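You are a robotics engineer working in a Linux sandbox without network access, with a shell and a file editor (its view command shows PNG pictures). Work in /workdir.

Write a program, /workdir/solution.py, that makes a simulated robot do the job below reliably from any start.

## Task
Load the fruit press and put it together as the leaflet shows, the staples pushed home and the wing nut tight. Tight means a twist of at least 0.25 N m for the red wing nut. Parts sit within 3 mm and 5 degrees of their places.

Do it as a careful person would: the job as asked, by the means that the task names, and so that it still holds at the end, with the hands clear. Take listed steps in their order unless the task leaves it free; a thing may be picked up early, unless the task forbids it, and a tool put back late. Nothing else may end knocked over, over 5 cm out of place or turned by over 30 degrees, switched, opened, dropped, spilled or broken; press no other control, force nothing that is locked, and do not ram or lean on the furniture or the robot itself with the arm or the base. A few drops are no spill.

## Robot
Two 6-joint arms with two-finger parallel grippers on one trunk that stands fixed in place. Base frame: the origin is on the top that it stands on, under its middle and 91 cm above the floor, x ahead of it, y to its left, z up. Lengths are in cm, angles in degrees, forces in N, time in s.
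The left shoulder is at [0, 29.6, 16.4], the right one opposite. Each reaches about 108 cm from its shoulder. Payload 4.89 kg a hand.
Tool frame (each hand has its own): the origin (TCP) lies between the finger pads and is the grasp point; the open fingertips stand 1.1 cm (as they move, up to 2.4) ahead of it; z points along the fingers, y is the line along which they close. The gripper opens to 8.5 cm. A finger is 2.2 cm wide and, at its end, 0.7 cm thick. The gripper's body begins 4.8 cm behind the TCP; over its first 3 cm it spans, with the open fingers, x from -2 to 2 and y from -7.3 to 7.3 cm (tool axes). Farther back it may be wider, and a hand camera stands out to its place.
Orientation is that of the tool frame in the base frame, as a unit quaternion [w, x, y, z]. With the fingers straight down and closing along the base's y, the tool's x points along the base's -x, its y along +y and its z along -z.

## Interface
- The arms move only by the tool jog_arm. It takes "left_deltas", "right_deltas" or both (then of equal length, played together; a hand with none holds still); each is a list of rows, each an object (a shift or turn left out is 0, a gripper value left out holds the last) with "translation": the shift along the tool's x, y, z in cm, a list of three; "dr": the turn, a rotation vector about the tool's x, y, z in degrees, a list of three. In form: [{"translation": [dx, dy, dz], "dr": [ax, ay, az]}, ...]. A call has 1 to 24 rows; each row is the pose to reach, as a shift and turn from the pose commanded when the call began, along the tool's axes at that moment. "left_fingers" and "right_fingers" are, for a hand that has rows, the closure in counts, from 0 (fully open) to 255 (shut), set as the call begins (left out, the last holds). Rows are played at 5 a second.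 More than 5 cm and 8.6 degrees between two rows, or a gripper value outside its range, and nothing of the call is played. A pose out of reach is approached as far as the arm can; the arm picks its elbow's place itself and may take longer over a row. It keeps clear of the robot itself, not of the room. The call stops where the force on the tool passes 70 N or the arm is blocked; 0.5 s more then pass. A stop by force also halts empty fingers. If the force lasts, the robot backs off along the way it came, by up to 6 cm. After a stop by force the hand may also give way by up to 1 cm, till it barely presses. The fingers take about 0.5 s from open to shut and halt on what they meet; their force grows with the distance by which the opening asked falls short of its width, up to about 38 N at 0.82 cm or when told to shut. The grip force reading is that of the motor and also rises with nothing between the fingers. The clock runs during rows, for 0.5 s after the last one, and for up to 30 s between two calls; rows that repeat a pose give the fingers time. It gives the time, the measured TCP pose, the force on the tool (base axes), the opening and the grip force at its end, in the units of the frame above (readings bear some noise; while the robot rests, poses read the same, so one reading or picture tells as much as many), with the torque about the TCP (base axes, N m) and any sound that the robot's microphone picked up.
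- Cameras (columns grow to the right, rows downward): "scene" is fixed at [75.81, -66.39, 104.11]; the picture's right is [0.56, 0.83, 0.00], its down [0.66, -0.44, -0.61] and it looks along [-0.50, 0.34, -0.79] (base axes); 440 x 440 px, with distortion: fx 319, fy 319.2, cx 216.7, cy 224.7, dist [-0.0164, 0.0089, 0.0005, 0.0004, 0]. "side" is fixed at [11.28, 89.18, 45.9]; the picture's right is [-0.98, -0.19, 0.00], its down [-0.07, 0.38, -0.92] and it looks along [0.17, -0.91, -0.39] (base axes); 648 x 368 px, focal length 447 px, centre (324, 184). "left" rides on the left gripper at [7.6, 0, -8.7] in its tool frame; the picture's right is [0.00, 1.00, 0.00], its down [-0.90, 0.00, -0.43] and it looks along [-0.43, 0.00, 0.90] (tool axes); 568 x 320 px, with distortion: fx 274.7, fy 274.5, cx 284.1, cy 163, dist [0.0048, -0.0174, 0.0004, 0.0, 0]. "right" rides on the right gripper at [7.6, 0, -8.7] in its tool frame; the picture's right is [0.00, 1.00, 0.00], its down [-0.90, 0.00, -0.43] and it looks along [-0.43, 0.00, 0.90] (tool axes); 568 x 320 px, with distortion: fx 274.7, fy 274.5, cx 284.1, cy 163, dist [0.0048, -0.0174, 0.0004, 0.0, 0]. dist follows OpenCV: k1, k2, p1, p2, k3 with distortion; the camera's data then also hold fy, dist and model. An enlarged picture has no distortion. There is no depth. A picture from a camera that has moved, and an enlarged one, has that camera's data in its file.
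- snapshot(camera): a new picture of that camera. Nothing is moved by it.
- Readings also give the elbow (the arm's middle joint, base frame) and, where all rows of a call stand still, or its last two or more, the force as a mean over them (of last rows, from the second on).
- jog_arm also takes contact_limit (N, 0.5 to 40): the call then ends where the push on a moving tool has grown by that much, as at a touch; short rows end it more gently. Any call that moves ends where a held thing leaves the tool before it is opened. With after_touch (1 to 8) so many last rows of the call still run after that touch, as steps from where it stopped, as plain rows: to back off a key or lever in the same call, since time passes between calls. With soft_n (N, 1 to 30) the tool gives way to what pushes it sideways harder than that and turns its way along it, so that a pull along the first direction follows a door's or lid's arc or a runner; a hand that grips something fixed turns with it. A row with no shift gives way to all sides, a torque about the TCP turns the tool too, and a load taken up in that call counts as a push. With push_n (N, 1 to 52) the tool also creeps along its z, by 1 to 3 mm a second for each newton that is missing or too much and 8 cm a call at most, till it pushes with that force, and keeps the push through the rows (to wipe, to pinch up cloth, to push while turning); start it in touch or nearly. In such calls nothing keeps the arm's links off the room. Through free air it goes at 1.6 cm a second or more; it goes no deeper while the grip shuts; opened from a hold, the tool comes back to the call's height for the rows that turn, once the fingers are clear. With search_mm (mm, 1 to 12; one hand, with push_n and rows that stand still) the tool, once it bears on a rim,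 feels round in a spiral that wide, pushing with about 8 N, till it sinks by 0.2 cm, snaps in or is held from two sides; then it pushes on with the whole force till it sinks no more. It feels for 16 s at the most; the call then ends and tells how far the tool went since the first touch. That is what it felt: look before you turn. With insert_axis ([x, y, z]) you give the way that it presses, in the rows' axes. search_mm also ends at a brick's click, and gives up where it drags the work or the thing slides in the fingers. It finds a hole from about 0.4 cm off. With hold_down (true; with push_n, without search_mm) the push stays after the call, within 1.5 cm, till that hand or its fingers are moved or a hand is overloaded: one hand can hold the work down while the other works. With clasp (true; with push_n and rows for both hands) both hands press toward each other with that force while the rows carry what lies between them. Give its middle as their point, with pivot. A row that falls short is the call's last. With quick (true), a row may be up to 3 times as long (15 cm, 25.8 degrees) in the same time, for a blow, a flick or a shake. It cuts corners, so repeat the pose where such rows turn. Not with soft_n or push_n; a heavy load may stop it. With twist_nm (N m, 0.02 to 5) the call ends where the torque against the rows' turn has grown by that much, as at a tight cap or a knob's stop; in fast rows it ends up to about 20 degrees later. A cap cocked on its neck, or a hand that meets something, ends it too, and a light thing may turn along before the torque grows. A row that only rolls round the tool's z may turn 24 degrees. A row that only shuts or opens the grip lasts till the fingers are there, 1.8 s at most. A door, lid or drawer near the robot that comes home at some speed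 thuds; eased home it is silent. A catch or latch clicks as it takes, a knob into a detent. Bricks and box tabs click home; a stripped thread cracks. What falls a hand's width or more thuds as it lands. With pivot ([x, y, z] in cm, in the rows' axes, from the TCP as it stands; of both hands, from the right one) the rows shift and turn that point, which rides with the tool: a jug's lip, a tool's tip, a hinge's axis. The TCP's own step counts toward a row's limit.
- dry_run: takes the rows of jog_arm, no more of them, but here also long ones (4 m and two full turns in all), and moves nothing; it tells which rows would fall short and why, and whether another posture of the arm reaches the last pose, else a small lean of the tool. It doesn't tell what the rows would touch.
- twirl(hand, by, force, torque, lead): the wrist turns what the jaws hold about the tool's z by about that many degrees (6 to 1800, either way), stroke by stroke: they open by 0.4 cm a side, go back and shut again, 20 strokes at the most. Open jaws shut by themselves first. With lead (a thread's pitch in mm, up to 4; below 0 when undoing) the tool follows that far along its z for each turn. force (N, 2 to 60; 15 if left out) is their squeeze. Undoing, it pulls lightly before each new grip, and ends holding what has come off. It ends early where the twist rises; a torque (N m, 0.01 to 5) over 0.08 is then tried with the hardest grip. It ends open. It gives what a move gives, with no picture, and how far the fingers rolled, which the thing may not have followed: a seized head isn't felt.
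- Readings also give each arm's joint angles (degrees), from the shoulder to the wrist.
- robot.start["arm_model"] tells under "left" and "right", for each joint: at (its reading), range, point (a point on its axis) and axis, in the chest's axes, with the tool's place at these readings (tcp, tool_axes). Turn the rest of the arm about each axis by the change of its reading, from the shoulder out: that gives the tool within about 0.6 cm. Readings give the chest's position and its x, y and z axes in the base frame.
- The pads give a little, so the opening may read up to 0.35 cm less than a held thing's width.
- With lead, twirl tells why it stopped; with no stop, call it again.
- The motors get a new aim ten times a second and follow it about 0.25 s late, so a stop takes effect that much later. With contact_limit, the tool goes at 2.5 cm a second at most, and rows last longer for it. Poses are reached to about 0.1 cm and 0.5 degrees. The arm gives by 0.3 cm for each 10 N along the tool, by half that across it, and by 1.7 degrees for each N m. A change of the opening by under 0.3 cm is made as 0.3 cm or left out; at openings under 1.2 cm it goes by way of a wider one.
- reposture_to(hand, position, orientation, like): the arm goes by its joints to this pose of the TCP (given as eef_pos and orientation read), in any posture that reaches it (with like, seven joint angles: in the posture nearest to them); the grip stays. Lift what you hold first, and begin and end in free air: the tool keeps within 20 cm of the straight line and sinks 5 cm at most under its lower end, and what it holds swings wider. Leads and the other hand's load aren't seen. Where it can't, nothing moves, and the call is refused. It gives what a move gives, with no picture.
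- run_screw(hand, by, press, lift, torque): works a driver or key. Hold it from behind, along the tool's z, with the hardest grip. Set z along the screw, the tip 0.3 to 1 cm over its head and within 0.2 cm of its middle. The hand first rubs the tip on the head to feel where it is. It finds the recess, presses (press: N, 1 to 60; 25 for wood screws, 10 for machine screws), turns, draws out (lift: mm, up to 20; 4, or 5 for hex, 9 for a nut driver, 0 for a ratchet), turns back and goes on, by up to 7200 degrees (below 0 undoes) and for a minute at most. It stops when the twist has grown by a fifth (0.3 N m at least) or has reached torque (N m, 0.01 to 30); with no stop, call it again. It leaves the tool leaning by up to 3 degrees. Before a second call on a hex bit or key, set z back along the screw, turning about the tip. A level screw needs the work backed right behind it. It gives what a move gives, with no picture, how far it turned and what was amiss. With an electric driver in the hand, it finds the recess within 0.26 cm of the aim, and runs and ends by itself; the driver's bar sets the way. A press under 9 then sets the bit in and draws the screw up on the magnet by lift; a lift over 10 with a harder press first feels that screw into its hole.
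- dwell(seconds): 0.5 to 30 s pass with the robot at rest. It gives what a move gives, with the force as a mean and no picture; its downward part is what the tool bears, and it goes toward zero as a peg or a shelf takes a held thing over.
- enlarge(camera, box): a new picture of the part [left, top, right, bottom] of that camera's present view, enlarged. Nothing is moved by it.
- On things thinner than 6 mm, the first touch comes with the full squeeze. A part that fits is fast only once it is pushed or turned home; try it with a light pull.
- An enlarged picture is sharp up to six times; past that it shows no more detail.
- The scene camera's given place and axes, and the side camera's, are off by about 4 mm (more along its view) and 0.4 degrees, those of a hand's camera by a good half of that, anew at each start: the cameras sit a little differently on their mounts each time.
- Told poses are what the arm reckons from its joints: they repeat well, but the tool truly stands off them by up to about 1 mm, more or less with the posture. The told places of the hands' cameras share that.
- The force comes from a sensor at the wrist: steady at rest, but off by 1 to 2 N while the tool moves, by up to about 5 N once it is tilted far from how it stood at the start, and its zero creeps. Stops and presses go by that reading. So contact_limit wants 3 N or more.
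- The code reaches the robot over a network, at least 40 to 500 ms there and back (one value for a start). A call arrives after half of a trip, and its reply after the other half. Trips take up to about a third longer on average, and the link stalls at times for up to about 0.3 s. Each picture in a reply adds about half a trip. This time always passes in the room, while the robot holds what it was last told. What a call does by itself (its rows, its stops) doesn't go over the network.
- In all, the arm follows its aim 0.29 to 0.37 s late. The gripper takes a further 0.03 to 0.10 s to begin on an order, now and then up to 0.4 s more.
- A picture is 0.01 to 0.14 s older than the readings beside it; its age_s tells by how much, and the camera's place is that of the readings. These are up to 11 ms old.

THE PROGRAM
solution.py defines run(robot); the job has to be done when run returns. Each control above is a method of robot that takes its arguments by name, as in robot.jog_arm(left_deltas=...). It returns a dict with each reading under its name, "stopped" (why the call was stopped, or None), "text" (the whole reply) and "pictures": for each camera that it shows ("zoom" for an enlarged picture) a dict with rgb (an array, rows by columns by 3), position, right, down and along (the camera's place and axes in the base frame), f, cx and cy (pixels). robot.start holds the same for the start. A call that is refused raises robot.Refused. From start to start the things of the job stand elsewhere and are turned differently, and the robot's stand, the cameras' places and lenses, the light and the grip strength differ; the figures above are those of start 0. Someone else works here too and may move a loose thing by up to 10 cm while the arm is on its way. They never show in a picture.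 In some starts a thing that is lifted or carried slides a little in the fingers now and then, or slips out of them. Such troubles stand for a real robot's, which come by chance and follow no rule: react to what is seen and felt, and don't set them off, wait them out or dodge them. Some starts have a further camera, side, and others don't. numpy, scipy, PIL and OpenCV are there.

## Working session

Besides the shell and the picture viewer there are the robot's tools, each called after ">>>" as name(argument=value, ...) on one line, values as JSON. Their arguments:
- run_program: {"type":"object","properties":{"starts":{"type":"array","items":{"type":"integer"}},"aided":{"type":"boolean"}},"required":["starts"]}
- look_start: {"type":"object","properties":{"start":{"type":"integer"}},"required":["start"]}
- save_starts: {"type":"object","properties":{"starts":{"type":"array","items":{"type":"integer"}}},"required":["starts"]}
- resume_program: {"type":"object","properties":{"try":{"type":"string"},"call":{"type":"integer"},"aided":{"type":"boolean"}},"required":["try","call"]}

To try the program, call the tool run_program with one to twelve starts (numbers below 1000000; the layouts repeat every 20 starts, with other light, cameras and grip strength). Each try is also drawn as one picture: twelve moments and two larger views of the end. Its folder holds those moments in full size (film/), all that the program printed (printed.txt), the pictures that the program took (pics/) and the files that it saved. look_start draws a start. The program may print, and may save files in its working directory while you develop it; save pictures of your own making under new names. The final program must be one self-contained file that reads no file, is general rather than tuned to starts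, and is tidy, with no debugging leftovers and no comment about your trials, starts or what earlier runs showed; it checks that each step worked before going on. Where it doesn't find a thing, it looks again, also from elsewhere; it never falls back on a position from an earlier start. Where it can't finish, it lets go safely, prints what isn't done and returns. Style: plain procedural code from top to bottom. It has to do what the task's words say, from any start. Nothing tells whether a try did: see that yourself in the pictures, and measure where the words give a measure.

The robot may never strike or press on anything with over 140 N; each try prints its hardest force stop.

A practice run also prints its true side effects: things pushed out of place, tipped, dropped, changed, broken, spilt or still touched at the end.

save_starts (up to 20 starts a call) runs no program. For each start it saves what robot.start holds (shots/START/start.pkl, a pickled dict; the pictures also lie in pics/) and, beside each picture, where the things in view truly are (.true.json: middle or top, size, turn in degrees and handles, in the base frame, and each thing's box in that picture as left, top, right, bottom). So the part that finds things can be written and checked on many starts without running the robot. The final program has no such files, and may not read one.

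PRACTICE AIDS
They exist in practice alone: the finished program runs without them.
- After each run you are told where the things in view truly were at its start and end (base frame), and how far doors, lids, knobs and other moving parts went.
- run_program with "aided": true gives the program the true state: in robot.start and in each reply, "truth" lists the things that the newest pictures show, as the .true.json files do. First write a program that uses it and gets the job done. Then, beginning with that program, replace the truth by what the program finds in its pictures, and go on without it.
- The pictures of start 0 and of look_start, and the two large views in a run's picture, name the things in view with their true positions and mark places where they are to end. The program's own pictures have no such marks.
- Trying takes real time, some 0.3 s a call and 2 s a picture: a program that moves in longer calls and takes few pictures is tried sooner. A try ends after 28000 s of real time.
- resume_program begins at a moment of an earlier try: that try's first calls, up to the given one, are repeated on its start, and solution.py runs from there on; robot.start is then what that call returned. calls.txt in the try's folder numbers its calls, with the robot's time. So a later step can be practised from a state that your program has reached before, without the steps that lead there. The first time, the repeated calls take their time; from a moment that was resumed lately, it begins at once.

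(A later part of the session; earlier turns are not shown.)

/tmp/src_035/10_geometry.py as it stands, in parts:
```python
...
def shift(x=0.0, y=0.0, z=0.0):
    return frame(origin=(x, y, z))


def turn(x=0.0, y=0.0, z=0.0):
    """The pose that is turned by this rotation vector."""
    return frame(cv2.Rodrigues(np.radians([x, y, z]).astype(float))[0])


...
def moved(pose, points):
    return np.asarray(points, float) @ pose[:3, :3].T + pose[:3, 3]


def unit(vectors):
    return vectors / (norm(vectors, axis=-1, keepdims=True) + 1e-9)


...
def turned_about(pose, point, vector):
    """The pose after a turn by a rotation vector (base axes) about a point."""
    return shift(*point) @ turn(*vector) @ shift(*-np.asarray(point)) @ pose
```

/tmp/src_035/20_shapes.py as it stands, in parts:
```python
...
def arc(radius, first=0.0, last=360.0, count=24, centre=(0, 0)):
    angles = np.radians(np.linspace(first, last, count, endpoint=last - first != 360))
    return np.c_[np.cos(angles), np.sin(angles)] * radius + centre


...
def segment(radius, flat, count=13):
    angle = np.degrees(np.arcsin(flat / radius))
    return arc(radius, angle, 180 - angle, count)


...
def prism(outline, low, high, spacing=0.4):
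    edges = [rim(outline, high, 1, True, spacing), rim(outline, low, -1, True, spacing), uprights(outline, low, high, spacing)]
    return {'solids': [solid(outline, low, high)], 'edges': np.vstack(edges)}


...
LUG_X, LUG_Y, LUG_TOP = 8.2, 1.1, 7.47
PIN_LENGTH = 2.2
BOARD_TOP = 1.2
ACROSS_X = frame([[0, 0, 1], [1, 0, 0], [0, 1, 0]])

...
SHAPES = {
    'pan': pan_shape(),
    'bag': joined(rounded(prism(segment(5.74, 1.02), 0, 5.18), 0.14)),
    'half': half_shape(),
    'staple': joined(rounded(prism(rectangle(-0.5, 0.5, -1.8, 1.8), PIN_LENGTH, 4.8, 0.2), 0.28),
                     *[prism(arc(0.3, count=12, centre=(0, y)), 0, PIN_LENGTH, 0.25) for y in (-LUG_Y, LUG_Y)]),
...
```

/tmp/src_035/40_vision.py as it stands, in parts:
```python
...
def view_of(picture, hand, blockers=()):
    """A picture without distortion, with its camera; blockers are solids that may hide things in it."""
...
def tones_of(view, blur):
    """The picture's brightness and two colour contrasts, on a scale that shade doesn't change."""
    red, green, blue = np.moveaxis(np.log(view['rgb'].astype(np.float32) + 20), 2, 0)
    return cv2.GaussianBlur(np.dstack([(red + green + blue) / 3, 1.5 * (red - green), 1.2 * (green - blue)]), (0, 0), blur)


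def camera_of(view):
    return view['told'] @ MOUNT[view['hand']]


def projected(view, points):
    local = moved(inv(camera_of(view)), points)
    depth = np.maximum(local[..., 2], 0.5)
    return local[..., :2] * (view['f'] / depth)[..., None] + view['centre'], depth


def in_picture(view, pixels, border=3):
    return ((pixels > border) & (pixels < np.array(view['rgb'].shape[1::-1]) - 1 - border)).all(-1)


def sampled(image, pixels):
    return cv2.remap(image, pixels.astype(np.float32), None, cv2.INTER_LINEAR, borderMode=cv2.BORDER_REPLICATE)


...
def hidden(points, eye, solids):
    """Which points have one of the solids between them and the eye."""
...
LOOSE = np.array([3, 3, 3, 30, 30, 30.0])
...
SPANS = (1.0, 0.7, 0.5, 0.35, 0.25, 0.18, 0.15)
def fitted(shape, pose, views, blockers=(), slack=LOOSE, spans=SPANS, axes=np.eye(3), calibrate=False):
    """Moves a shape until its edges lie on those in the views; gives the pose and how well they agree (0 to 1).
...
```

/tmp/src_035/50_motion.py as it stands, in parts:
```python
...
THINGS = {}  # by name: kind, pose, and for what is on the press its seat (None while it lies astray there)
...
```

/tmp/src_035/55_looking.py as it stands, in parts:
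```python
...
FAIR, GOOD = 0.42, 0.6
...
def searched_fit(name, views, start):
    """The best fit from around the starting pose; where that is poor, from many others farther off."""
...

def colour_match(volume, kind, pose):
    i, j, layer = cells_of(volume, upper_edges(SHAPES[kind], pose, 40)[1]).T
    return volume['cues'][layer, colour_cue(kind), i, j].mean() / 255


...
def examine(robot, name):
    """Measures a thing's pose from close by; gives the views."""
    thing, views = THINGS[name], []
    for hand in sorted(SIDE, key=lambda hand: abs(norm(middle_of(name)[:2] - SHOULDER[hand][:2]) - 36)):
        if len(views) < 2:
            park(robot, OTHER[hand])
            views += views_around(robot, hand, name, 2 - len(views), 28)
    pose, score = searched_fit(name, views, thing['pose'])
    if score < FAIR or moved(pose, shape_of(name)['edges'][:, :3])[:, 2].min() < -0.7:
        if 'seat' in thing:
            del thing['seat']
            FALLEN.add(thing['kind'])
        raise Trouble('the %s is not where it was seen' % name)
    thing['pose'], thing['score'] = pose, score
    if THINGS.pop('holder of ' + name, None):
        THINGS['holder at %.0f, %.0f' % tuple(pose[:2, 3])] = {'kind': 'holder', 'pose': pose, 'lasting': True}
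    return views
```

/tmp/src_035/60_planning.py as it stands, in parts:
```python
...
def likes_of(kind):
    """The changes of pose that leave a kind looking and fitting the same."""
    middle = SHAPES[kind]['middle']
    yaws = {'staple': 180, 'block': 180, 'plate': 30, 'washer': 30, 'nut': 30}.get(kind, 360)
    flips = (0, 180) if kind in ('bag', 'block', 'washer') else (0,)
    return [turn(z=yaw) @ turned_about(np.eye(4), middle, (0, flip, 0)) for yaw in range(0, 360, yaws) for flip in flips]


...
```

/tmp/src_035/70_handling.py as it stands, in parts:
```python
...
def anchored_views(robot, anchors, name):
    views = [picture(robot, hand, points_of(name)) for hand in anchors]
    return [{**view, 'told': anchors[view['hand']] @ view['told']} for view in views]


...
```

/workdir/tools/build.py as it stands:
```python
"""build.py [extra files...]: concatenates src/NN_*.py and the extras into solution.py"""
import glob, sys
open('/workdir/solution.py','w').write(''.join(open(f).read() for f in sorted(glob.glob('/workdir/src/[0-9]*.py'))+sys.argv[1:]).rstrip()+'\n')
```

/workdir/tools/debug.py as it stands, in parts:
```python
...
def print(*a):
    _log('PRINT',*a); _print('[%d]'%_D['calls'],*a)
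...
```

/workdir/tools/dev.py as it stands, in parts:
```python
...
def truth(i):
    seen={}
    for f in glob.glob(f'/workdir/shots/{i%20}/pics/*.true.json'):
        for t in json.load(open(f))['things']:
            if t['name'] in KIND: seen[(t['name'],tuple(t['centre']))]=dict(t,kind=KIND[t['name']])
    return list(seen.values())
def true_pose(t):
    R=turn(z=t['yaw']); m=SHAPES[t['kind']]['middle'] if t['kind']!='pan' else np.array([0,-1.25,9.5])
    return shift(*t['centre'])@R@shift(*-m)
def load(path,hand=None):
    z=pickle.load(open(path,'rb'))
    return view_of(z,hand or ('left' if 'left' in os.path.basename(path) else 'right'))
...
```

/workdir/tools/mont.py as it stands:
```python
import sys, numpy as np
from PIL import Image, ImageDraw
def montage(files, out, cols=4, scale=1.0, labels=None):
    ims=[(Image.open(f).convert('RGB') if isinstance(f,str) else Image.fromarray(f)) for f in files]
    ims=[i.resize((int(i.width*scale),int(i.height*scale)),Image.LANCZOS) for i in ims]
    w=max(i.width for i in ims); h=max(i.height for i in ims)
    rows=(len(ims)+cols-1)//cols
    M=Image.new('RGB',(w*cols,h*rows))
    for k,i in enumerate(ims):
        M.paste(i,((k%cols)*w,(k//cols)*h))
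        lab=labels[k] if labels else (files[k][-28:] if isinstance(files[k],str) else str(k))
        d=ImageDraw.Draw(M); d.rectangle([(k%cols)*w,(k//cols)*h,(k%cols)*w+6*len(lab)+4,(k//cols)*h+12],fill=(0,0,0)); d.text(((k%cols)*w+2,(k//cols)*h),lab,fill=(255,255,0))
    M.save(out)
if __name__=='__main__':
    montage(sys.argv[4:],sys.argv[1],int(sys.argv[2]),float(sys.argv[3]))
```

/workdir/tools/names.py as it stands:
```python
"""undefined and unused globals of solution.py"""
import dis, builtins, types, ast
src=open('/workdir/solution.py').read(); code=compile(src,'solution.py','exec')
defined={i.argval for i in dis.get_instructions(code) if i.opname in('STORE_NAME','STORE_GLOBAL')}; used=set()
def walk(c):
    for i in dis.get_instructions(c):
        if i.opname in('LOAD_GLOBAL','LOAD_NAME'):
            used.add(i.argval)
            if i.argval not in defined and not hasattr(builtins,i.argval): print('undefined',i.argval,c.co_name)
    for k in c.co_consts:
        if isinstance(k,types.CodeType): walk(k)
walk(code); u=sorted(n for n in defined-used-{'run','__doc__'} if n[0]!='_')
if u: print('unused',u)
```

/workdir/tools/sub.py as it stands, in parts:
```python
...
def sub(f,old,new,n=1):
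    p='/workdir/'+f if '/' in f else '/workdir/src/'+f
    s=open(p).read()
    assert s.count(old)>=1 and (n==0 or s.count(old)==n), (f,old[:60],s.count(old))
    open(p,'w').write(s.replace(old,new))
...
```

```bash
cd /workdir && sed -n 1,255p src/70_handling.py
```

```text
# ---------------------------------------------------------------- taking and setting down

IN_HAND = np.array([0.3, 0.05, 0.3, 0.7, 2, 0.7])
SLID = np.array([1, 0.3, 1, 5, 12, 6])
SLIDING = np.array([0.5, 0.5, 0.02, 0.05, 0.05, 10])
NUDGED = np.array([1, 1, 0.001, 0.01, 0.01, 0.1])
ANCHOR = np.array([0.2, 0.2, 0.1, 0.001, 0.001, 0.001])

# How far a seated part may seem off: sideways, in height, in its turn and in its lean. The spindle centres the last three.
LIMITS = {'bag': (0.22, 0.3, 3, 3.5), 'half': (0.24, 0.24, 3, 2), 'staple': (0.28, 0.3, 4.3, 6), 'moon': (0.24, 0.3, 3.5, 3),
          'block': (0.22, 0.3, 3, 6), 'plate': (0.5, 0.3, 90, 4), 'washer': (0.5, 0.35, 90, 7), 'nut': (0.5, 0.35, 90, 6)}
# About what the task allows; it has to do where a kind has given trouble more than once, or lies under later parts.
TOLERANCE = (0.29, 0.3, 4.7, 5)


def holds(hand):
    return hand in HELD and gap_now(hand) > max(0.2, HELD[hand]['grasp']['width'] - 0.8)


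def held_name(hand):
    if not holds(hand):
        raise Trouble('the %s has slipped out' % HELD[hand]['name'])
    return HELD[hand]['name']


def tool_for(hand, pose):
    return pose @ inv(HELD[hand]['pose'])


def slid_fit(hand, views):
    """The best fit of a held thing that may have slid or swung far in the fingers, which only takes it downward."""
    name, axes, pads = HELD[hand]['name'], tool_pose(hand)[:3, :3], moved(tool_pose(hand), (0, 0, 1))
    pose, blockers, middle = THINGS[name]['pose'], solids_but(name), shape_of(name)['middle']
    turns = [(0, angle, 0) for angle in range(-90, 91, 10)] + [(x, 0, z) for x, z in arc(10, count=4)]
    starts = [shift(z=-sunk) @ turned_about(pose, pads, axes @ vector) for vector in turns for sunk in (0, 0.8)]
    starts += [shift(*axes @ (x, 0, z)) @ pose for x, z in arc(1.2, count=6)]
    fits = [fitted(shape_of(name), start, views, blockers, SLID, SPANS, axes) for start in starts
            if moved(start, middle)[2] < middle_of(name)[2] + 0.4]
    fits = [fit for fit in fits if moved(fit[0], middle)[2] < middle_of(name)[2] + 0.6]
    return best_fit(name, views, [max(fits, key=lambda fit: fit[1])[0] if fits else pose], SLID, SPANS[2:], axes)


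def measure_held(hand, views):
    """Finds how the thing sits in the fingers. One view alone has to speak clearly for a slide."""
    name, tool = held_name(hand), tool_pose(hand)
    pose, pads, doubt = THINGS[name]['pose'], moved(tool, (0, 0, 1)), 1.02 if len(views) > 1 else 1.12
    starts = [pose, tool @ inv(HELD[hand]['grasp']['pose'])] + [turned_about(pose, pads, angle * tool[:3, 1]) for angle in (-8, 8, -18, 18)]
    slack = IN_HAND
    if THINGS[name]['kind'] == 'half':
        starts, slack = starts + [pose @ turn(z=yaw) for yaw in (-4, 4, -8, 8)], IN_HAND * (1.5, 3, 1.5, 3, 1.5, 4)
    pose, score = best_fit(name, views, starts, slack, SPANS, tool[:3, :3], doubt=doubt)
    starts = [pose] + [shift(*tool[:3, :3] @ (x, 0, z)) @ pose for x, z in arc(0.5, count=6)]
    pose, score = best_fit(name, views, starts, slack, SPANS[2:], tool[:3, :3], doubt=doubt)
    if score < GOOD + 0.08:
        slid, better = slid_fit(hand, views)
        if better > max((doubt + 0.06) * score, FAIR):
            pose, score = slid, better
    if score < 0.8 * FAIR:
        raise Trouble('the %s is not to be seen in the fingers' % name)
    THINGS[name]['pose'], HELD[hand]['pose'] = pose, inv(tool) @ pose


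def look_at_held(robot, hand):
    measure_held(hand, [picture(robot, hand, points_of(held_name(hand)), 2.5)])


def glance_at_held(robot, hand):
    """Like look_at_held, where the step has to go on even if the thing doesn't show well."""
    try:
        look_at_held(robot, hand)
    except Trouble as trouble:
        print(trouble)


def ease(robot, hand, goal, what, limit=8):
    """Moves straight and slowly to a pose that should be reached without a touch."""
    if glide(robot, hand, goal, 1.0, contact_limit=limit):
        raise Trouble('the %s hand was stopped %s' % (hand, what))


def touch_down(robot, hand, goal, past=0.0, limit=5):
    """Lowers the tool to the goal, or that much past it, unless it bears on something; gives how far above the goal it ends."""
    near = shift(z=0.7) @ goal
    if tool_pose(hand)[2, 3] < near[2, 3] + 0.3 or not glide(robot, hand, near, 0.4, contact_limit=limit):
        glide(robot, hand, shift(z=-past) @ goal, 0.11, contact_limit=limit)
    return tool_pose(hand)[2, 3] - goal[2, 3]


def close_on(robot, hand, name, grasp, origin):
    """Shuts the fingers on a thing; opens them again unless they meet it as they should."""
    thing = THINGS[name]
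    miss = abs(set_fingers(robot, hand, 0) - grasp['width'])
    if miss > (0.11 if thing['kind'] == 'block' else 0.6):
        set_fingers(robot, hand, grasp['opening'])
        if miss < 0.3:
            thing.update(pose=thing['pose'] @ TWINS['block'][0], felt=True)
            raise Setback('the %s lies on another side than it seemed' % name)
        raise Trouble('the fingers did not close on the %s as they should' % name)
    HELD[hand] = {'name': name, 'grasp': grasp, 'pose': inv(tool_pose(hand)) @ thing['pose'], 'origin': origin}


def approach(robot, name, move):
    """Brings the hand above a thing; tells whether the arm can go on from there to take and lift it."""
    hand, grasp, thing = move['hand'], move['grasp'], THINGS[name]
    tool = thing['pose'] @ grasp['pose']
    park(robot, OTHER[hand], move['parking'])
    lift = [pose @ grasp['pose'] for pose in way_up(thing['kind'], thing['pose'], move['slant'])]
    return (arrives(robot, hand, way_in(tool)[0], grasp['opening'])
            and in_reach(robot, hand, [way_in(tool)[1], tool @ shift(z=-2), tool @ shift(z=0.3), *lift]))


def grip(robot, name, move, views):
    """Takes hold of a thing from above it, and sees how the fingers have it."""
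    hand, grasp, thing = move['hand'], move['grasp'], THINGS[name]
    READING['tried'].append((thing['kind'], grasp['number']))
    view = picture(robot, hand, points_of(name))
    if best_fit(name, [view], [thing['pose']], 0.1 * LOOSE, SPANS[2:])[1] < 0.5 * thing['score']:
        READING['tried'].pop()
        raise Trouble('the %s has been moved' % name)
    thing['pose'] = best_fit(name, views + [view], [thing['pose']], spans=SPANS[3:])[0]
    tool = thing['pose'] @ grasp['pose']
    ease(robot, hand, way_in(tool)[1], 'above the ' + name)
    ease(robot, hand, tool, 'on its way to the ' + name)
    close_on(robot, hand, name, grasp, thing['pose'])
    try:
        look_at_held(robot, hand)
    except Trouble:
        del HELD[hand]
        set_fingers(robot, hand, grasp['opening'])
        raise


def hand_over(robot, hand, goals, waiting):
    """Passes the held thing to the other hand in mid-air; gives the move by which that hand brings it to one of the goals."""
    name, taker, held = held_name(hand), OTHER[hand], HELD[hand]
    move = plan_passing(name, hand, {**held['grasp'], 'pose': inv(held['pose'])}, goals, waiting)
    if not move:
        raise Setback('the other hand cannot take the %s over' % name)
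    grasp, thing = move['grasp'], THINGS[name]
    travel(robot, hand, tool_for(hand, move['meeting']))
    look_at_held(robot, hand)
    travel(robot, taker, thing['pose'] @ grasp['pose'] @ shift(z=-PASSING), grasp['opening'])
    views = [picture(robot, which, points_of(held_name(hand))) for which in (hand, taker)]
    measure_held(hand, views)
    thing['pose'] = pose = best_fit(name, views[1:], [thing['pose']], 0.04 * LOOSE, SPANS[2:])[0]
    leaving = taker
    try:
        ease(robot, taker, pose @ grasp['pose'], 'on its way to the ' + name)
        close_on(robot, taker, name, grasp, held['origin'])
        HELD[taker]['pose'], leaving = inv(tool_pose(taker)) @ pose, hand
        del HELD[hand]
        set_fingers(robot, hand, release_gap(held['grasp']) + 0.3)
    finally:
        glide(robot, leaving, tool_pose(leaving) @ shift(z=-PASSING), 1.5)
    look_at_held(robot, taker)
    park(robot, hand, move['parking'])
    return move


def raise_held(robot, hand, slant=0):
    """Lifts the held thing clear of all around it."""
    name = held_name(hand)
    kind, pose, height = THINGS[name]['kind'], THINGS[name]['pose'], HOVER if over_press(name) else 11
    THINGS[name].pop('seat', None)
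    if points_of(name)[:, 2].min() < height - 0.5:
        way = way_up(kind, pose, slant)
        for step, limit in ((way[0], 25), (way[1], 25), (lifted(pose, kind, HOVER) if height == HOVER else way[-1], 15)):
            ease(robot, hand, tool_for(hand, step), 'lifting the ' + name, limit)


def let_go(robot, hand):
    """Opens the fingers a little and draws them back."""
    gap = release_gap(HELD[hand]['grasp'])
    held_name(hand)
    del HELD[hand]
    set_fingers(robot, hand, gap)
    withdraw(robot, hand)


def withdraw(robot, hand):
    high, back = way_in(tool_pose(hand))
    play(robot, hand, line(tool_pose(hand), back, 1.0) + line(back, high, 2.0) + [high])


def drag(robot, name):
    """Draws a wedged thing into the open; tells whether a hand could get at it."""
    for _, (hand, parking, tool, way) in zip(range(6), plan_dragging(name)):
        park(robot, OTHER[hand], parking)
        if arrives(robot, hand, way_in(tool)[0], 0) and in_reach(robot, hand, [way_in(tool)[1], tool, way @ tool]):
            ease(robot, hand, way_in(tool)[1], 'above the ' + name)
            ease(robot, hand, shift(z=1.2) @ tool, 'on its way to the ' + name)
            touch_down(robot, hand, tool, 0.6, 4)
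            start = shift(z=-0.2) @ tool_pose(hand)
            play(robot, hand, [start] * 2)
            glide(robot, hand, way @ start, 0.5, contact_limit=15)
            THINGS[name]['pose'] = shift(*(tool_pose(hand) - start)[:2, 3]) @ THINGS[name]['pose']
            withdraw(robot, hand)
            return True
    return False


def set_down(robot, hand, goal):
    """Leaves the held thing on the table or a board."""
    name = held_name(hand)
    travel(robot, hand, tool_for(hand, lifted(goal, THINGS[name]['kind'], 11)))
    glance_at_held(robot, hand)
    held_name(hand)
    touch_down(robot, hand, tool_for(hand, goal), 0.3)
    let_go(robot, hand)


# ---------------------------------------------------------------- seating parts on the press

def on_press(name):
    return inv(THINGS['pan']['pose']) @ THINGS[name]['pose']


def over_press(name):
    return norm(points_of(name)[:, :2] - THINGS['pan']['pose'][:2, 3], axis=1).min() < PAN_RADIUS - 0.5


def seated(kind):
    return [name for name, thing in THINGS.items() if thing['kind'] == kind and thing.get('seat') is not None]


def kinds_after(kind):
    return list(TASK)[list(TASK).index(kind) + 1:]


def misfit(name, seat):
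    """How far a part is from a seat: sideways, in height, in its turn and in its lean."""
    kind, pose, middle = THINGS[name]['kind'], on_press(name), shape_of(name)['middle']
    vector = min((rotation_vector(pose @ inv(seat @ like)) for like in likes_of(kind)), key=norm)
    way = moved(pose, middle) - moved(seat, middle)
    return np.array([norm(way[:2]), abs(way[2]), abs(vector[2]), norm(vector[:2])])


def sits_well(name, seat, share=1.0):
    """Whether a part is as near to a seat as it should be; with a share, that much nearer sideways and in its turn."""
    kind = THINGS[name]['kind']
    limits = np.maximum(LIMITS[kind], TOLERANCE if TROUBLES.count(kind) > 1 or any(map(seated, kinds_after(kind))) else 0)
    return (misfit(name, seat) < limits * (share, 1, share, 1)).all()


def aim_for(kind, place):
    """Where exactly to bring a part: staples and half-moon boards go by how the basket stands."""
    halves = [on_press(name) for name in seated('half')]
    if kind == 'staple':
        lugs = np.vstack([moved(half, [(-LUG_X, LUG_Y, LUG_TOP), (LUG_X, LUG_Y, LUG_TOP)]) for half in halves])
        first, second = lugs[lugs[:, 0] * place[0, 3] > 0]
        yaw = wrapped(np.degrees(np.arctan2(*(second - first)[1::-1])) - 90, 180)
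        return shift(*(first + second)[:2] / 2, place[2, 3]) @ turn(z=0.6 * yaw) @ frame(place[:3, :3])
    if kind == 'moon':
```

```bash
cd /workdir && sed -n 1,75p src/40_vision.py; grep -n "^KINDS" -B4 -A16 src/45_finding.py; sed -n 143,156p runs/036_start172/calls.txt | tr '\n' ';'; ls runs/036_start172/pics | grep png | awk -F_ '$1>=140 && $1<=224' | tr '\n' ' '
```

```text
# ---------------------------------------------------------------- pictures and edge fitting

MOUNT = {'left': np.eye(4), 'right': np.eye(4)}  # how each hand's camera sits off its told place
STEP = np.float32(1 / 4000)


def view_of(picture, hand, blockers=()):
    """A picture without distortion, with its camera; blockers are solids that may hide things in it."""
    rgb, f = picture['rgb'], float(picture['f'])
    centre = np.array([picture['cx'], picture['cy']]) - 0.5
    if 'dist' in picture:
        given = np.array([[f, 0, centre[0]], [0, picture.get('fy', f), centre[1]], [0, 0, 1]])
        wanted = np.array([[f, 0, centre[0]], [0, f, centre[1]], [0, 0, 1]])
        maps = cv2.initUndistortRectifyMap(given, np.array(picture['dist'], float), None, wanted, rgb.shape[1::-1], cv2.CV_32FC1)
        rgb = cv2.remap(rgb, *maps, cv2.INTER_CUBIC, borderMode=cv2.BORDER_REPLICATE)
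    left, _, right = np.linalg.svd(np.c_[picture['right'], picture['down'], picture['along']])
    return {'hand': hand, 'told': frame(left @ right, picture['position']), 'f': f, 'centre': centre, 'rgb': rgb,
            'slopes': {}, 'blockers': list(blockers)}


def tones_of(view, blur):
    """The picture's brightness and two colour contrasts, on a scale that shade doesn't change."""
    red, green, blue = np.moveaxis(np.log(view['rgb'].astype(np.float32) + 20), 2, 0)
    return cv2.GaussianBlur(np.dstack([(red + green + blue) / 3, 1.5 * (red - green), 1.2 * (green - blue)]), (0, 0), blur)


def camera_of(view):
    return view['told'] @ MOUNT[view['hand']]


def projected(view, points):
    local = moved(inv(camera_of(view)), points)
    depth = np.maximum(local[..., 2], 0.5)
    return local[..., :2] * (view['f'] / depth)[..., None] + view['centre'], depth


def in_picture(view, pixels, border=3):
    return ((pixels > border) & (pixels < np.array(view['rgb'].shape[1::-1]) - 1 - border)).all(-1)


def sampled(image, pixels):
    return cv2.remap(image, pixels.astype(np.float32), None, cv2.INTER_LINEAR, borderMode=cv2.BORDER_REPLICATE)


def slopes_of(view, blur):
    """The tones' slopes along columns and rows, scaled so that a sharp step reads its own height in STEP units."""
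    level = int(np.clip(round(2 * np.log2(max(blur, 1.0))), 0, 6))
    if level not in view['slopes']:
        sigma = 2 ** (level / 2)
        soft, scale = tones_of(view, sigma), 2.5 * np.hypot(sigma, 1.0) / 8 / STEP
        view['slopes'][level] = [cv2.Sobel(soft, -1, 1 - i, i, scale=scale).round().astype(np.int16) for i in (0, 1)]
    return view['slopes'][level]


def hidden(points, eye, solids):
    """Which points have one of the solids between them and the eye."""
    towards = eye - points
    starts = points + 0.2 * unit(towards)
    found = np.zeros(len(points), bool)
    for planes in solids:
        offset = starts @ planes[:, :3].T + planes[:, 3] + 0.04
        speed = towards @ planes[:, :3].T
        crossing = -offset / np.where(np.abs(speed) < 1e-9, 1e-9, speed)
        enter = np.where(speed < 0, crossing, 0).max(1)
        leave = np.where(speed >= 0, crossing, 1).min(1)
        found |= np.maximum(enter, 0) < np.minimum(leave, 1)
    return found


def facing_edges(shape, eye):
    """The edges of a shape that show from an eye, given in the shape's frame."""
    edges = shape['edges']
    towards = unit(eye - edges[:, :3])
8-COLOURS = {'green': (132, 30, 0.3, 3), 'pale': (61, 15, 0.33, 0.7), 'wood': (48, 14, 0.55, 1.3), 'brown': (35, 10, 0.6, 1.4),
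9-           'red': (8, 16, 0.9, 4), 'yellow': (72, 14, 0.7, 3), 'any': (0, 9999, -1, 9)}
10-
11-# How many there are, their colour, the angle after which they repeat, how far they may lean, and how they can lie.
12:KINDS = {
13-    'pan': (1, 'green', 360, 0, [turn()]),
14-    'board': (2, 'any', 180, 0, [turn()]),
15-    'plate': (1, 'red', 0, 30, [turn(), turn(x=180)]),
16-    'nut': (1, 'red', 180, 15, [turn(), turn(x=180), turn(x=90), turn(x=-90)]),
17-    'washer': (1, 'yellow', 0, 15, [turn()]),
18-    'staple': (2, 'red', 360, 0, [turn(), turn(y=90), turn(x=90), turn(x=180)]),
19-    'moon': (2, 'wood', 360, 30, [turn(), turn(x=180), turn(x=90)]),
20-    'bag': (2, 'pale', 360, 30, [turn(), turn(x=90), turn(x=-90)]),
21-    'half': (2, 'wood', 360, 30, [turn(), turn(x=-90), turn(x=90)]),
22-    'block': (2, 'brown', 180, 15, [turn(), turn(y=90), turn(x=90)]),
23-}
24-
25-
26-def likeness(tones, colour):
27-    hue, spread, low, high = COLOURS[colour]
28-    off = wrapped(np.degrees(np.arctan2(tones[..., 2], tones[..., 1])) - hue) / spread
143 348.8 s snapshot;144 351.5 s jog_arm;145 351.8 s snapshot;146 356.2 s jog_arm;147 361.5 s jog_arm;148 362.7 s jog_arm;149 362.9 s snapshot;150 365.7 s jog_arm;151 366.1 s snapshot;152 369.2 s jog_arm;153 369.5 s snapshot;154 372.2 s jog_arm;155 372.5 s snapshot;156 377.4 s jog_arm;142_zoom.png 145_zoom.png 158_left.png 160_left.png 162_left.png 164_left.png 166_left.png 169_left.png 171_left.png 173_left.png 177_right.png 180_right.png 182_right.png 184_right.png 186_right.png 188_right.png 190_right.png 193_right.png 200_zoom.png 201_zoom.png 202_zoom.png 203_zoom.png 206_zoom.png 210_zoom.png 213_zoom.png 217_right.png 224_left.png 
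```

```bash
cd /workdir && nproc && cat tools/dev.py | cut -c1-200 && cat tools/mkfall.sh tools/mkstate.py tools/x_fall.py | cut -c1-220; grep -n "^def check_seat" -A48 src/70_handling.py; ls shots | tr '\n' ' '; python3 -c "
import json;d=json.load(open('runs/036_start172/pics/142_zoom.json'));print(d)"
```

```text
2
import glob, json, pickle, sys, time, os
sys.path.insert(0,'/workdir/tools')
from mont import montage
for _f in sorted(glob.glob('/workdir/src/[0-9]*.py')):
    exec(compile(open(_f).read(), _f, 'exec'))
np.set_printoptions(precision=2, suppress=True, linewidth=170)
KIND={'fruit press pan':'pan','press basket half':'half','basket staple':'staple','apple pulp bag':'bag','half moon board':'moon','pressing block':'block','pressure plate':'plate','brass thrust washer
def truth(i):
    seen={}
    for f in glob.glob(f'/workdir/shots/{i%20}/pics/*.true.json'):
        for t in json.load(open(f))['things']:
            if t['name'] in KIND: seen[(t['name'],tuple(t['centre']))]=dict(t,kind=KIND[t['name']])
    return list(seen.values())
def true_pose(t):
    R=turn(z=t['yaw']); m=SHAPES[t['kind']]['middle'] if t['kind']!='pan' else np.array([0,-1.25,9.5])
    return shift(*t['centre'])@R@shift(*-m)
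def load(path,hand=None):
    z=pickle.load(open(path,'rb'))
    return view_of(z,hand or ('left' if 'left' in os.path.basename(path) else 'right'))
def overlay(view,items,k=2,gam=0.7,blockers=(),crop=None):
    im=cv2.resize((255*(view['rgb']/255.)**gam).astype(np.uint8),None,fx=k,fy=k,interpolation=cv2.INTER_CUBIC)
    allp=[]
    for shape,pose in items:
        e=visible_edges(shape,pose,view,blockers)
        px=(projected(view,moved(pose,e[:,:3]))[0]+0.5)*k-0.5; allp.append(px)
        for p in px: cv2.circle(im,(int(p[0]*16),int(p[1]*16)),14,(0,255,255),-1,cv2.LINE_AA,4)
    if crop and len(np.vstack(allp)):
        p=np.vstack(allp); lo=np.maximum(p.min(0)-crop,0).astype(int); hi=(p.max(0)+crop).astype(int); im=im[lo[1]:hi[1],lo[0]:hi[0]]
    return im[::-1,::-1].copy()
SHOULDER.update(left=np.array([6,42,16.4]),right=np.array([6,-42,16.4]))
def free_mask(view):
    free=np.ones(view['rgb'].shape[:2],np.float32)
    tool=view['told']@inv(CAMERA)
    g=gripper_shape(OPEN); pts=g['edges'][:,:3]
    for planes in g['solids'][3:-1]:
        p=pts[np.abs(depth_outside(planes,pts))<0.02]
        if len(p): cv2.fillConvexPoly(free,cv2.convexHull(projected(view,moved(tool,p))[0].astype(np.int32)),0)
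    return cv2.erode(free,np.ones((9,9)))
def survey_views(s):
    V=[load(f'runs/006_start{s}/{h}{j}.pkl') for h in ('left','right') for j in range(5)]
    for v in V: v['free']=free_mask(v)
    return V,[load(f'runs/006_start{s}/{h}{j}_pan.pkl') for h in ('left','right') for j in (1,2,4)]
STARTS=[0,1,3,4,5,6,8,9,10,12,13,14]
def revive(v):
    rgb=v['rgb'] if v['rgb'].ndim==3 else cv2.imdecode(v['rgb'],1)
    return {**v,'rgb':rgb,'slopes':{},**({'free':np.float32(v['free'])} if 'free' in v else {})}
def undump(f):
    d=pickle.load(open(f,'rb')); d['views']=[revive(v) for v in d['views']]
    for G,k in ((THINGS,'things'),(HELD,'held'),(MOUNT,'mount'),(READING,'reading')): G.clear(); G.update(d[k])
    return d
def err(T,kind,pose):
    c=moved(pose,SHAPES[kind]['middle'] if kind!='pan' else (0,-1.25,9.5))
    L=[x for x in T if KIND.get(x['name'])==kind]
    if not L: return np.full(3,np.nan),None
    x=min(L,key=lambda x:norm(c-x['centre'])); return c-x['centre'],x
#!/bin/bash
# mkfall.sh RUN call 'name'
cd /workdir
S=$(ls runs/$1/state*.pkl | sed -E 's/.*state([0-9]+).pkl/\1/' | sort -n | awk -v c=$2 '$1<c{l=$1} END{print l}')
(echo "FALL='$3'"; cat tools/x_fall.py) > /tmp/xf.py
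tools/mk.sh runs/$1/state$S.pkl /tmp/xf.py; echo state $S
"""mkstate.py RUN call x y yaw kind: a state with all before that kind at its nominal seat"""
exec(open('/workdir/tools/dev.py').read())
run,c,x,y,yaw,kind=sys.argv[1],int(sys.argv[2]),*map(float,sys.argv[3:6]),sys.argv[6]
P=true_pose({'kind':'pan','centre':[x,y,9.5],'yaw':yaw}); T={'pan':{'kind':'pan','pose':P}}
for k in list(TASK)[:list(TASK).index(kind)]:
    for i,s in enumerate(TASK[k][0]): T[k+' %d'%(i+1) if len(TASK[k][0])>1 else k]={'kind':k,'pose':P@s,'seat':i,'score':0.7}
T[kind]={'kind':kind,'pose':P,'score':0.7}
pickle.dump((T,{},MOUNT,{},c),open(f'runs/{run}/state{c}.pkl','wb'))


# ---- practice only: resumes just after a fall, and stops when that kind is seated
_begin2,_nk=begin,next_kind
def begin(robot):
    _begin2(robot)
    hand=min(SIDE,key=lambda h:gap_now(h)); THINGS[FALL]['pose']=shift(*tool_pose(hand)[:3,3]-(0,0,2))@shift(*-shape_of(FALL)['middle'])
    note_fall(FALL); TROUBLES.append(THINGS[FALL]['kind']); _D['tops']=1; _D['kind']=THINGS[FALL]['kind']
def next_kind():
    k=_nk(); return k if k and list(TASK).index(k)<=list(TASK).index(_D['kind']) else None
390:def check_seat(robot, anchors, name):
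391-    """Measures a part that lies on the press, and tells whether it sits well; else it counts as astray."""
392-    thing, seats = THINGS[name], TASK[THINGS[name]['kind']][0]
393-    thing['seat'] = None
394-    pose, score = searched_fit(name, anchored_views(robot, anchors, name), thing['pose'])
395-    if score > FAIR:
396-        thing.update(pose=pose, score=score)
397-        seat = min(range(len(seats)), key=lambda seat: misfit(name, seats[seat])[0])
398-        thing['seat'] = seat if sits_well(name, seats[seat]) else None
399-    return thing['seat'] is not None
400-
401-
402-def check_afresh(robot, name):
403-    return check_seat(robot, sight_afresh(robot, name), name)
404-
405-
406-def check_under(robot, name):
407-    """Like check_afresh, for a seated part that later ones may partly hide; it can only have slid on its seat."""
408-    thing, views = THINGS[name], anchored_views(robot, sight_afresh(robot, name), name)
409-    seat = TASK[thing['kind']][0][thing['seat']]
410-    starts = [seat @ turn(z=yaw) for yaw in (0, 5, -5, 10, -10, 16, -16)] + [shift(*xy) @ seat for xy in arc(0.45, count=6)]
411-    pose, score = best_fit(name, views, [THINGS['pan']['pose'] @ start for start in starts], SLIDING, SPANS[2:], doubt=1.1)
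412-    if score > 0.8 * FAIR:
413-        thing['pose'] = pose
414-        if not sits_well(name, seat):
415-            thing['seat'] = None
0 1 10 11 12 13 14 15 16 17 18 19 2 3 4 5 6 7 8 9 {'position': [30.25, -34.39, 25.47], 'right': [0.9853, 0.1708, 0.0015], 'down': [0.1507, -0.8734, 0.463], 'along': [0.0804, -0.4561, -0.8863], 'f': 821.2, 'cx': 305.2, 'cy': 37.0, 'age_s': 0.016}
```

```bash
cd /workdir && cat > tools/t_strings.py <<'EOF'
"""collects fitted bag views from saved runs"""
exec(open('/workdir/tools/dev.py').read())
import re
def pic(f):
    d=json.load(open(f[:-4]+'.json')); d['rgb']=cv2.imread(f)[:,:,::-1].copy(); return view_of(d,'right')
out=[]
part=int(sys.argv[1])
for run in sorted(glob.glob('runs/0[23][256]_start*'))[part::2]:
    s=int(run.split('start')[1]); T=[t for t in truth(s) if t['kind']=='bag']; n=0
    for f in sorted(glob.glob(run+'/pics/*_zoom.png')):
        k=int(os.path.basename(f).split('_')[0])
        if k>215: continue
        d=json.load(open(f[:-4]+'.json')); d['rgb']=np.zeros((320,568,3),np.uint8); v=view_of(d,'right')
        for t in T:
            px,depth=projected(v,np.array(t['centre'],float))
            if norm(px-(284,160))<45 and depth>18 and v['f']/depth>11:
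                v=pic(f); p0=true_pose(t)
                pose,score=max((fitted(SHAPES['bag'],p,[v],[],LOOSE,SPANS) for p in [p0]+[turned_about(p0,t['centre'],(*xy,0)) for xy in arc(10,count=4)]),key=lambda x:x[1])
                if score>0.5: out.append((f,pose,score)); n+=1
pickle.dump(out,open(f'v/bagviews{part}.pkl','wb')); print(len(out), len({f.split('/')[1] for f,_,_ in out}))
EOF
(OMP_NUM_THREADS=1 python3 tools/t_strings.py 0 & OMP_NUM_THREADS=1 python3 tools/t_strings.py 1; wait); 
cat > tools/t_strings2.py <<'EOF'
exec(open('/workdir/tools/dev.py').read())
def pic(f):
    d=json.load(open(f[:-4]+'.json')); d['rgb']=cv2.imread(f)[:,:,::-1].copy(); return view_of(d,'right')
L=sum([pickle.load(open(f'v/bagviews{i}.pkl','rb')) for i in (0,1)],[])
xs=np.arange(-3.6,3.61,0.05); rows=[]; P=[]
for f,pose,score in L:
    v=pic(f); g=np.stack(np.broadcast_arrays(xs[None],np.arange(1.8,4.3,0.4)[:,None],5.18),-1)
    t=sampled(tones_of(v,1.0),projected(v,moved(pose,g))[0]); p=np.median(t[...,1],0); p-=np.median(p); P.append(p)
    rows.append((xs[p[:72].argmax()],xs[72+p[72:].argmax()],p[:72].max(),p[72:].max(),p[np.abs(xs)<1.3].max()))
rows=np.array(rows); print(np.percentile(rows,[0,2,10,50,90,98,100],axis=0).round(3))
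EOF
python3 tools/t_strings2.py
```

```text
97 16
98 16
[[-2.75  1.15  0.1   0.11  0.  ]
 [-2.46  1.89  0.14  0.14  0.  ]
 [-2.35  2.1   0.22  0.23  0.01]
 [-2.2   2.25  0.45  0.43  0.01]
 [-2.1   2.35  0.79  0.78  0.02]
 [-2.    2.4   0.89  0.89  0.08]
 [-1.95  2.45  0.93  0.99  0.47]]
```

```bash
cd /workdir && cat > /tmp/ed.py <<'EOF'
exec(open('/workdir/tools/sub.py').read())
sub('src/20_shapes.py', "PIN_LENGTH = 2.2\n", "PIN_LENGTH = 2.2\nBAG_TOP, STRING_X = 5.18, 2.22\n")
sub('src/20_shapes.py', "prism(segment(5.74, 1.02), 0, 5.18)", "prism(segment(5.74, 1.02), 0, BAG_TOP)")
sub('src/55_looking.py', "def colour_match(volume, kind, pose):", '''def string_contrasts(name, view, pose):
    """For each string that should be in view on the top of a bag at this pose, how much redder than its borders it is."""
    eye, tones, contrasts = camera_of(view)[:3, 3], tones_of(view, 1.0), []
    for x in (-STRING_X, STRING_X) if unit(moved(inv(pose), eye) - (0, 3, BAG_TOP))[2] > 0.25 else ():
        strips = moved(pose, np.dstack(np.meshgrid(x + np.linspace(-0.9, 0.9, 37), np.linspace(1.7, 4.2, 7), BAG_TOP)))
        pixels = projected(view, strips)[0]
        covered = hidden(strips.reshape(-1, 3), eye, view['blockers'] + solids_but(name)).reshape(pixels.shape[:2])
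        clear = (in_picture(view, pixels) & ~covered).all(1)
        if clear.sum() > 3:
            red = np.median(sampled(tones, pixels[clear])[..., 1], 0)
            contrasts.append((red[7:-7] - np.maximum(red[:-14], red[14:])).max())
    return contrasts


def right_way_up(name, views, pose):
    """A bag's outline is the same either way up; gives that one of its two poses which has the strings on top."""
    if THINGS[name]['kind'] != 'bag':
        return pose
    poses = pose, pose @ shift(z=BAG_TOP) @ turn(y=180)
    return max(poses, key=lambda pose: sum(contrast - 0.05 for view in views for contrast in string_contrasts(name, view, pose)))


def colour_match(volume, kind, pose):''')
sub('src/55_looking.py', "    thing['pose'], thing['score'] = pose, score\n    if THINGS.pop('holder of", "    thing['pose'], thing['score'] = right_way_up(name, views, pose), score\n    if THINGS.pop('holder of")
sub('src/70_handling.py', """    pose, score = searched_fit(name, anchored_views(robot, anchors, name), thing['pose'])
    if score > FAIR:
        thing.update(pose=pose, score=score)
""", """    views = anchored_views(robot, anchors, name)
    pose, score = searched_fit(name, views, thing['pose'])
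    if score > FAIR:
        thing.update(pose=right_way_up(name, views, pose), score=score)
""")
sub('src/60_planning.py', "flips = (0, 180) if kind in ('bag', 'block', 'washer') else (0,)", "flips = (0, 180) if kind in ('block', 'washer') else (0,)")
EOF
python3 /tmp/ed.py; grep -n "^def anchored_views" -A14 src/70_handling.py; grep -n "^def sight_pan" -A24 src/70_handling.py
cat > tools/t_strings3.py <<'EOF'
exec(open('/workdir/tools/dev.py').read())
def pic(f):
    d=json.load(open(f[:-4]+'.json')); d['rgb']=cv2.imread(f)[:,:,::-1].copy(); return view_of(d,'right')
solids_but=lambda name: []
THINGS['b']={'kind':'bag'}
L=sum([pickle.load(open(f'v/bagviews{i}.pkl','rb')) for i in (0,1)],[])
C=[];N=[]
for f,pose,score in L:
    v=pic(f); c=string_contrasts('b',v,pose); C+=[(x,f,score) for x in c]
    STRING_X=0.0; N+=string_contrasts('b',v,pose)[:1]; STRING_X=2.22
print(len(C),np.percentile([c[0] for c in C],[0,1,5,25,50,100])); print([(round(float(a),2),f[5:],round(s,2)) for a,f,s in sorted(C)[:6]])
print('bare',len(N),np.percentile(N,[0,50,95,99,100]))
for k in (336,341,345,346,347,377):
    v=pic(f'runs/036_start172/pics/{k}_zoom.png')
    for c,y in (([39.5,-1.5,6.6],-90),([32.8,-1.6,6.6],90)):
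        pose,score=fitted(SHAPES['bag'],true_pose({'kind':'bag','centre':c,'yaw':y}),[v],[],0.1*LOOSE,SPANS)
        print(k,c[0],round(score,2),np.round(string_contrasts('b',v,pose),3),end=' | ')
    print()
EOF
python3 tools/t_strings3.py
```

```text
308:def anchored_views(robot, anchors, name):
309-    views = [picture(robot, hand, points_of(name)) for hand in anchors]
310-    return [{**view, 'told': anchors[view['hand']] @ view['told']} for view in views]
311-
312-
313-def bring_to_seat(robot, hand, place):
314-    """Carries the held part over its seat and lowers it there; gives the hands whose cameras watch."""
315-    name = held_name(hand)
316-    kind = THINGS[name]['kind']
317-    outward = unit(moved(place, shape_of(name)['middle']) * (1, 1, 0)) * (kind in ('bag', 'half', 'moon', 'block'))
318-    aside = shift(*0.5 * outward + (0, 0, TASK[kind][1])) @ place
319-    high = lifted(aside, kind, HOVER)
320-
321-    def tool_at(pose):
322-        return tool_for(hand, THINGS['pan']['pose'] @ pose)
286:def sight_pan(robot, hands):
287-    """Looks at the press with these hands' cameras, and gives their anchors. The basket has some play in the pan."""
288-    views = [picture(robot, hand, points_of('pan'), 0.7) for hand in hands]
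289-    anchors = anchors_in(views)
290-    views = [{**view, 'told': anchors[view['hand']] @ view['told']} for view in views]
291-    for name in seated('half'):
292-        THINGS[name]['pose'] = best_fit(name, views, [THINGS[name]['pose']], 0.1 * LOOSE, SPANS[3:])[0]
293-    if seated('half'):
294-        starts = [shift(*xy) @ THINGS['pan']['pose'] for xy in [(0, 0), *arc(0.3, count=6)]]
295-        THINGS['pan']['pose'] = best_fit('pan', views, starts, NUDGED, SPANS[2:], doubt=1.05)[0]
296-    return anchors
297-
298-
299-def sight_afresh(robot, name):
300-    """Like sight_pan, from viewpoints that are chosen for a part."""
301-    hands = []
302-    for hand in SIDE:
303-        eyes = [(tool_pose(other) @ CAMERA)[:3, 3] for other in hands]
304-        hands += [hand] * take_viewpoint(robot, hand, points_of(name), 32, eyes, 45, solids_but(name))
305-    return sight_pan(robot, hands)
306-
307-
308-def anchored_views(robot, anchors, name):
309-    views = [picture(robot, hand, points_of(name)) for hand in anchors]
310-    return [{**view, 'told': anchors[view['hand']] @ view['told']} for view in views]
390 [0.02 0.11 0.17 0.31 0.44 0.96]
[(0.02, '026_start123/pics/092_zoom.png', np.float64(0.6)), (0.02, '032_start163/pics/095_zoom.png', np.float64(0.61)), (0.03, '032_start163/pics/101_zoom.png', np.float64(0.58)), (0.1, '026_start122/pics/215_zoom.png', np.float64(0.72)), (0.11, '032_start176/pics/214_zoom.png', np.float64(0.7)), (0.13, '026_start123/pics/096_zoom.png', np.float64(0.77))]
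bare 195 [-0.    0.01  0.02  0.02  0.03]
336 39.5 0.63 [0.   0.01] | 336 32.8 0.47 [0.37 0.28] | 
341 39.5 0.76 [0. 0.] | 341 32.8 0.46 [0.39 0.29] | 
345 39.5 0.73 [0.01 0.  ] | 345 32.8 0.49 [0.15 0.14] | 
346 39.5 0.71 [0.02 0.  ] | 346 32.8 0.5 [0.02 0.48] | 
347 39.5 0.76 [0.02 0.  ] | 347 32.8 0.52 [0.38 0.31] | 
377 39.5 0.46 [0.03 0.  ] | 377 32.8 0.67 [0.18 0.13] | 
```

```bash
cd /workdir; cut -c1-200 tools/t_plan.py | head -30; cat tools/mk.sh; grep -n "def begin" -A16 tools/debug.py | cut -c1-200; ls runs/*_start{12,32,52,72,92,112,132,152}/s*.pkl 2>/dev/null | head -20 | tr '\n' ' '
```

```text
"""t_plan.py [filter]: plans the whole job from the saved first surveys"""
exec(open('/workdir/tools/t_stock.py').read().split("def one(")[0])
def stock(f):
    c='/tmp/stock_%s.pkl'%f.split('/')[-2]
    if not os.path.exists(c):
        V,T=loadsurvey(f); take_stock(V); pickle.dump(THINGS,open(c,'wb'))
    T=pickle.load(open(c,'rb')); THINGS.clear(); THINGS.update(T); READING.update(tried=[],barred=[],time=0)
def plan_test(name):
    kind=THINGS[name]['kind']; t0=time.time()
    taken=[THINGS[o]['seat'] for o in seated(kind)]
    places=[(n,seat@like) for n,seat in enumerate(TASK[kind][0]) if n not in taken for like in likes_of(kind)]
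    goals,grasps=[THINGS['pan']['pose']@p for n,p in places],takeable(name,THINGS[name]['pose'])
    move=plan_move(name,THINGS[name]['pose'],grasps,goals); how=''
    if not move:
        d=plan_detour(name,grasps,goals)
        if d: how='DETOUR(%s room %.1f slant %d)'%(d['hand'][0],d['room'],d['slant']); move=plan_move(name,d['goal'],takeable(name,d['goal']),goals)
        else:
            h=plan_handover(name,grasps,goals); how='HANDOVER' if h else 'CLEAR' if plan_clearing(name,grasps) else 'NONE(%d grasps)'%len(grasps)
            if h: move=plan_passing(name,h['hand'],h['grasp'],goals,h['parking'])
    i=next(i for i,g in enumerate(goals) if g is move['goal']) if move else 0
    return how,places[i][0],goals[i],time.time()-t0,move
def one(f):
    stock(f); out=[]; tt=0
    for kind in TASK:
        for name in sorted([n for n in THINGS if THINGS[n]['kind']==kind],key=lambda n:-THINGS[n]['score']):
            how,seat,goal,dt,move=plan_test(name); tt+=dt
            if move and move.get('room',9)<1.8 or move and move.get('slant'): how+=' %s room %.1f slant %d'%(move['hand'][0],move['room'],move['slant'])
            if how: out.append('%s %s %.0fs'%(name,how,dt))
            THINGS[name].update(pose=goal,seat=seat)
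    return '%s %.0fs '%(f.split('/')[-2],tt)+' | '.join(out)
#!/bin/bash
# mk.sh [state.pkl] [extra.py]: debug build
cd /workdir
if [ -n "$1" ] && [ "$1" != "-" ]; then echo "RESUME='/workdir/$1'" > /tmp/res.py; else echo "RESUME=None" > /tmp/res.py; fi
python3 tools/build.py tools/debug.py /tmp/res.py $2 && python3 tools/names.py
102:def begin(robot):
103-    if RESUME:
104-        robot.start={'arm_model':_pk.load(open('/workdir/shots/0/start.pkl','rb'))['arm_model'],**robot.start,'pictures':{h:robot.snapshot(camera=h)['pictures'][h] for h in SIDE}}
105-    _begin(robot)
106-    if RESUME:
107-        T,H,M,R,c=_pk.load(open(RESUME,'rb')); THINGS.update(T); HELD.update(H); MOUNT.update(M); READING.update(R); _D['calls']=c
108-def run(robot):
109-    try: _run(_Proxy(robot))
110-    except Exception: _log(_tb.format_exc()); _print(_tb.format_exc()[-700:])
111-    import resource; _log('cpu %.0f rss %d'%(_tm.process_time(),resource.getrusage(resource.RUSAGE_SELF).ru_maxrss//1024))
112-def _dump(tag,name,views,**k):
113-    vs=[{**v,'rgb':cv2.imencode('.png',v['rgb'])[1]} for v in _strip(views)]
114-    _pk.dump(dict(name=name,views=vs,things=THINGS,held=HELD,mount=MOUNT,truth=_D['truth'],reading={a:b for a,b in READING.items() if a not in('text','truth')},**k),open('f%03d_%s.pkl'%(_D['calls'
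115-_wrap('measure_held',before=lambda hand,views:hand in HELD and _dump('held',HELD[hand]['name'],views,hand=hand))
116-def _bf0(name,views,starts,*a,**k):
117-    import sys
118-    c=sys._getframe(2).f_code.co_name
runs/009_start32/state137.pkl runs/009_start32/state171.pkl runs/009_start32/state208.pkl runs/009_start32/state61.pkl runs/009_start32/state98.pkl runs/009_start32/survey35.pkl runs/009_start32/survey61.pkl runs/020_start52/state106.pkl runs/020_start52/state154.pkl runs/020_start52/state201.pkl runs/020_start52/state247.pkl runs/020_start52/state291.pkl runs/020_start52/state338.pkl runs/020_start52/state392.pkl runs/020_start52/state441.pkl runs/020_start52/state486.pkl runs/020_start52/state531.pkl runs/020_start52/state577.pkl runs/020_start52/state625.pkl runs/020_start52/state63.pkl 
```

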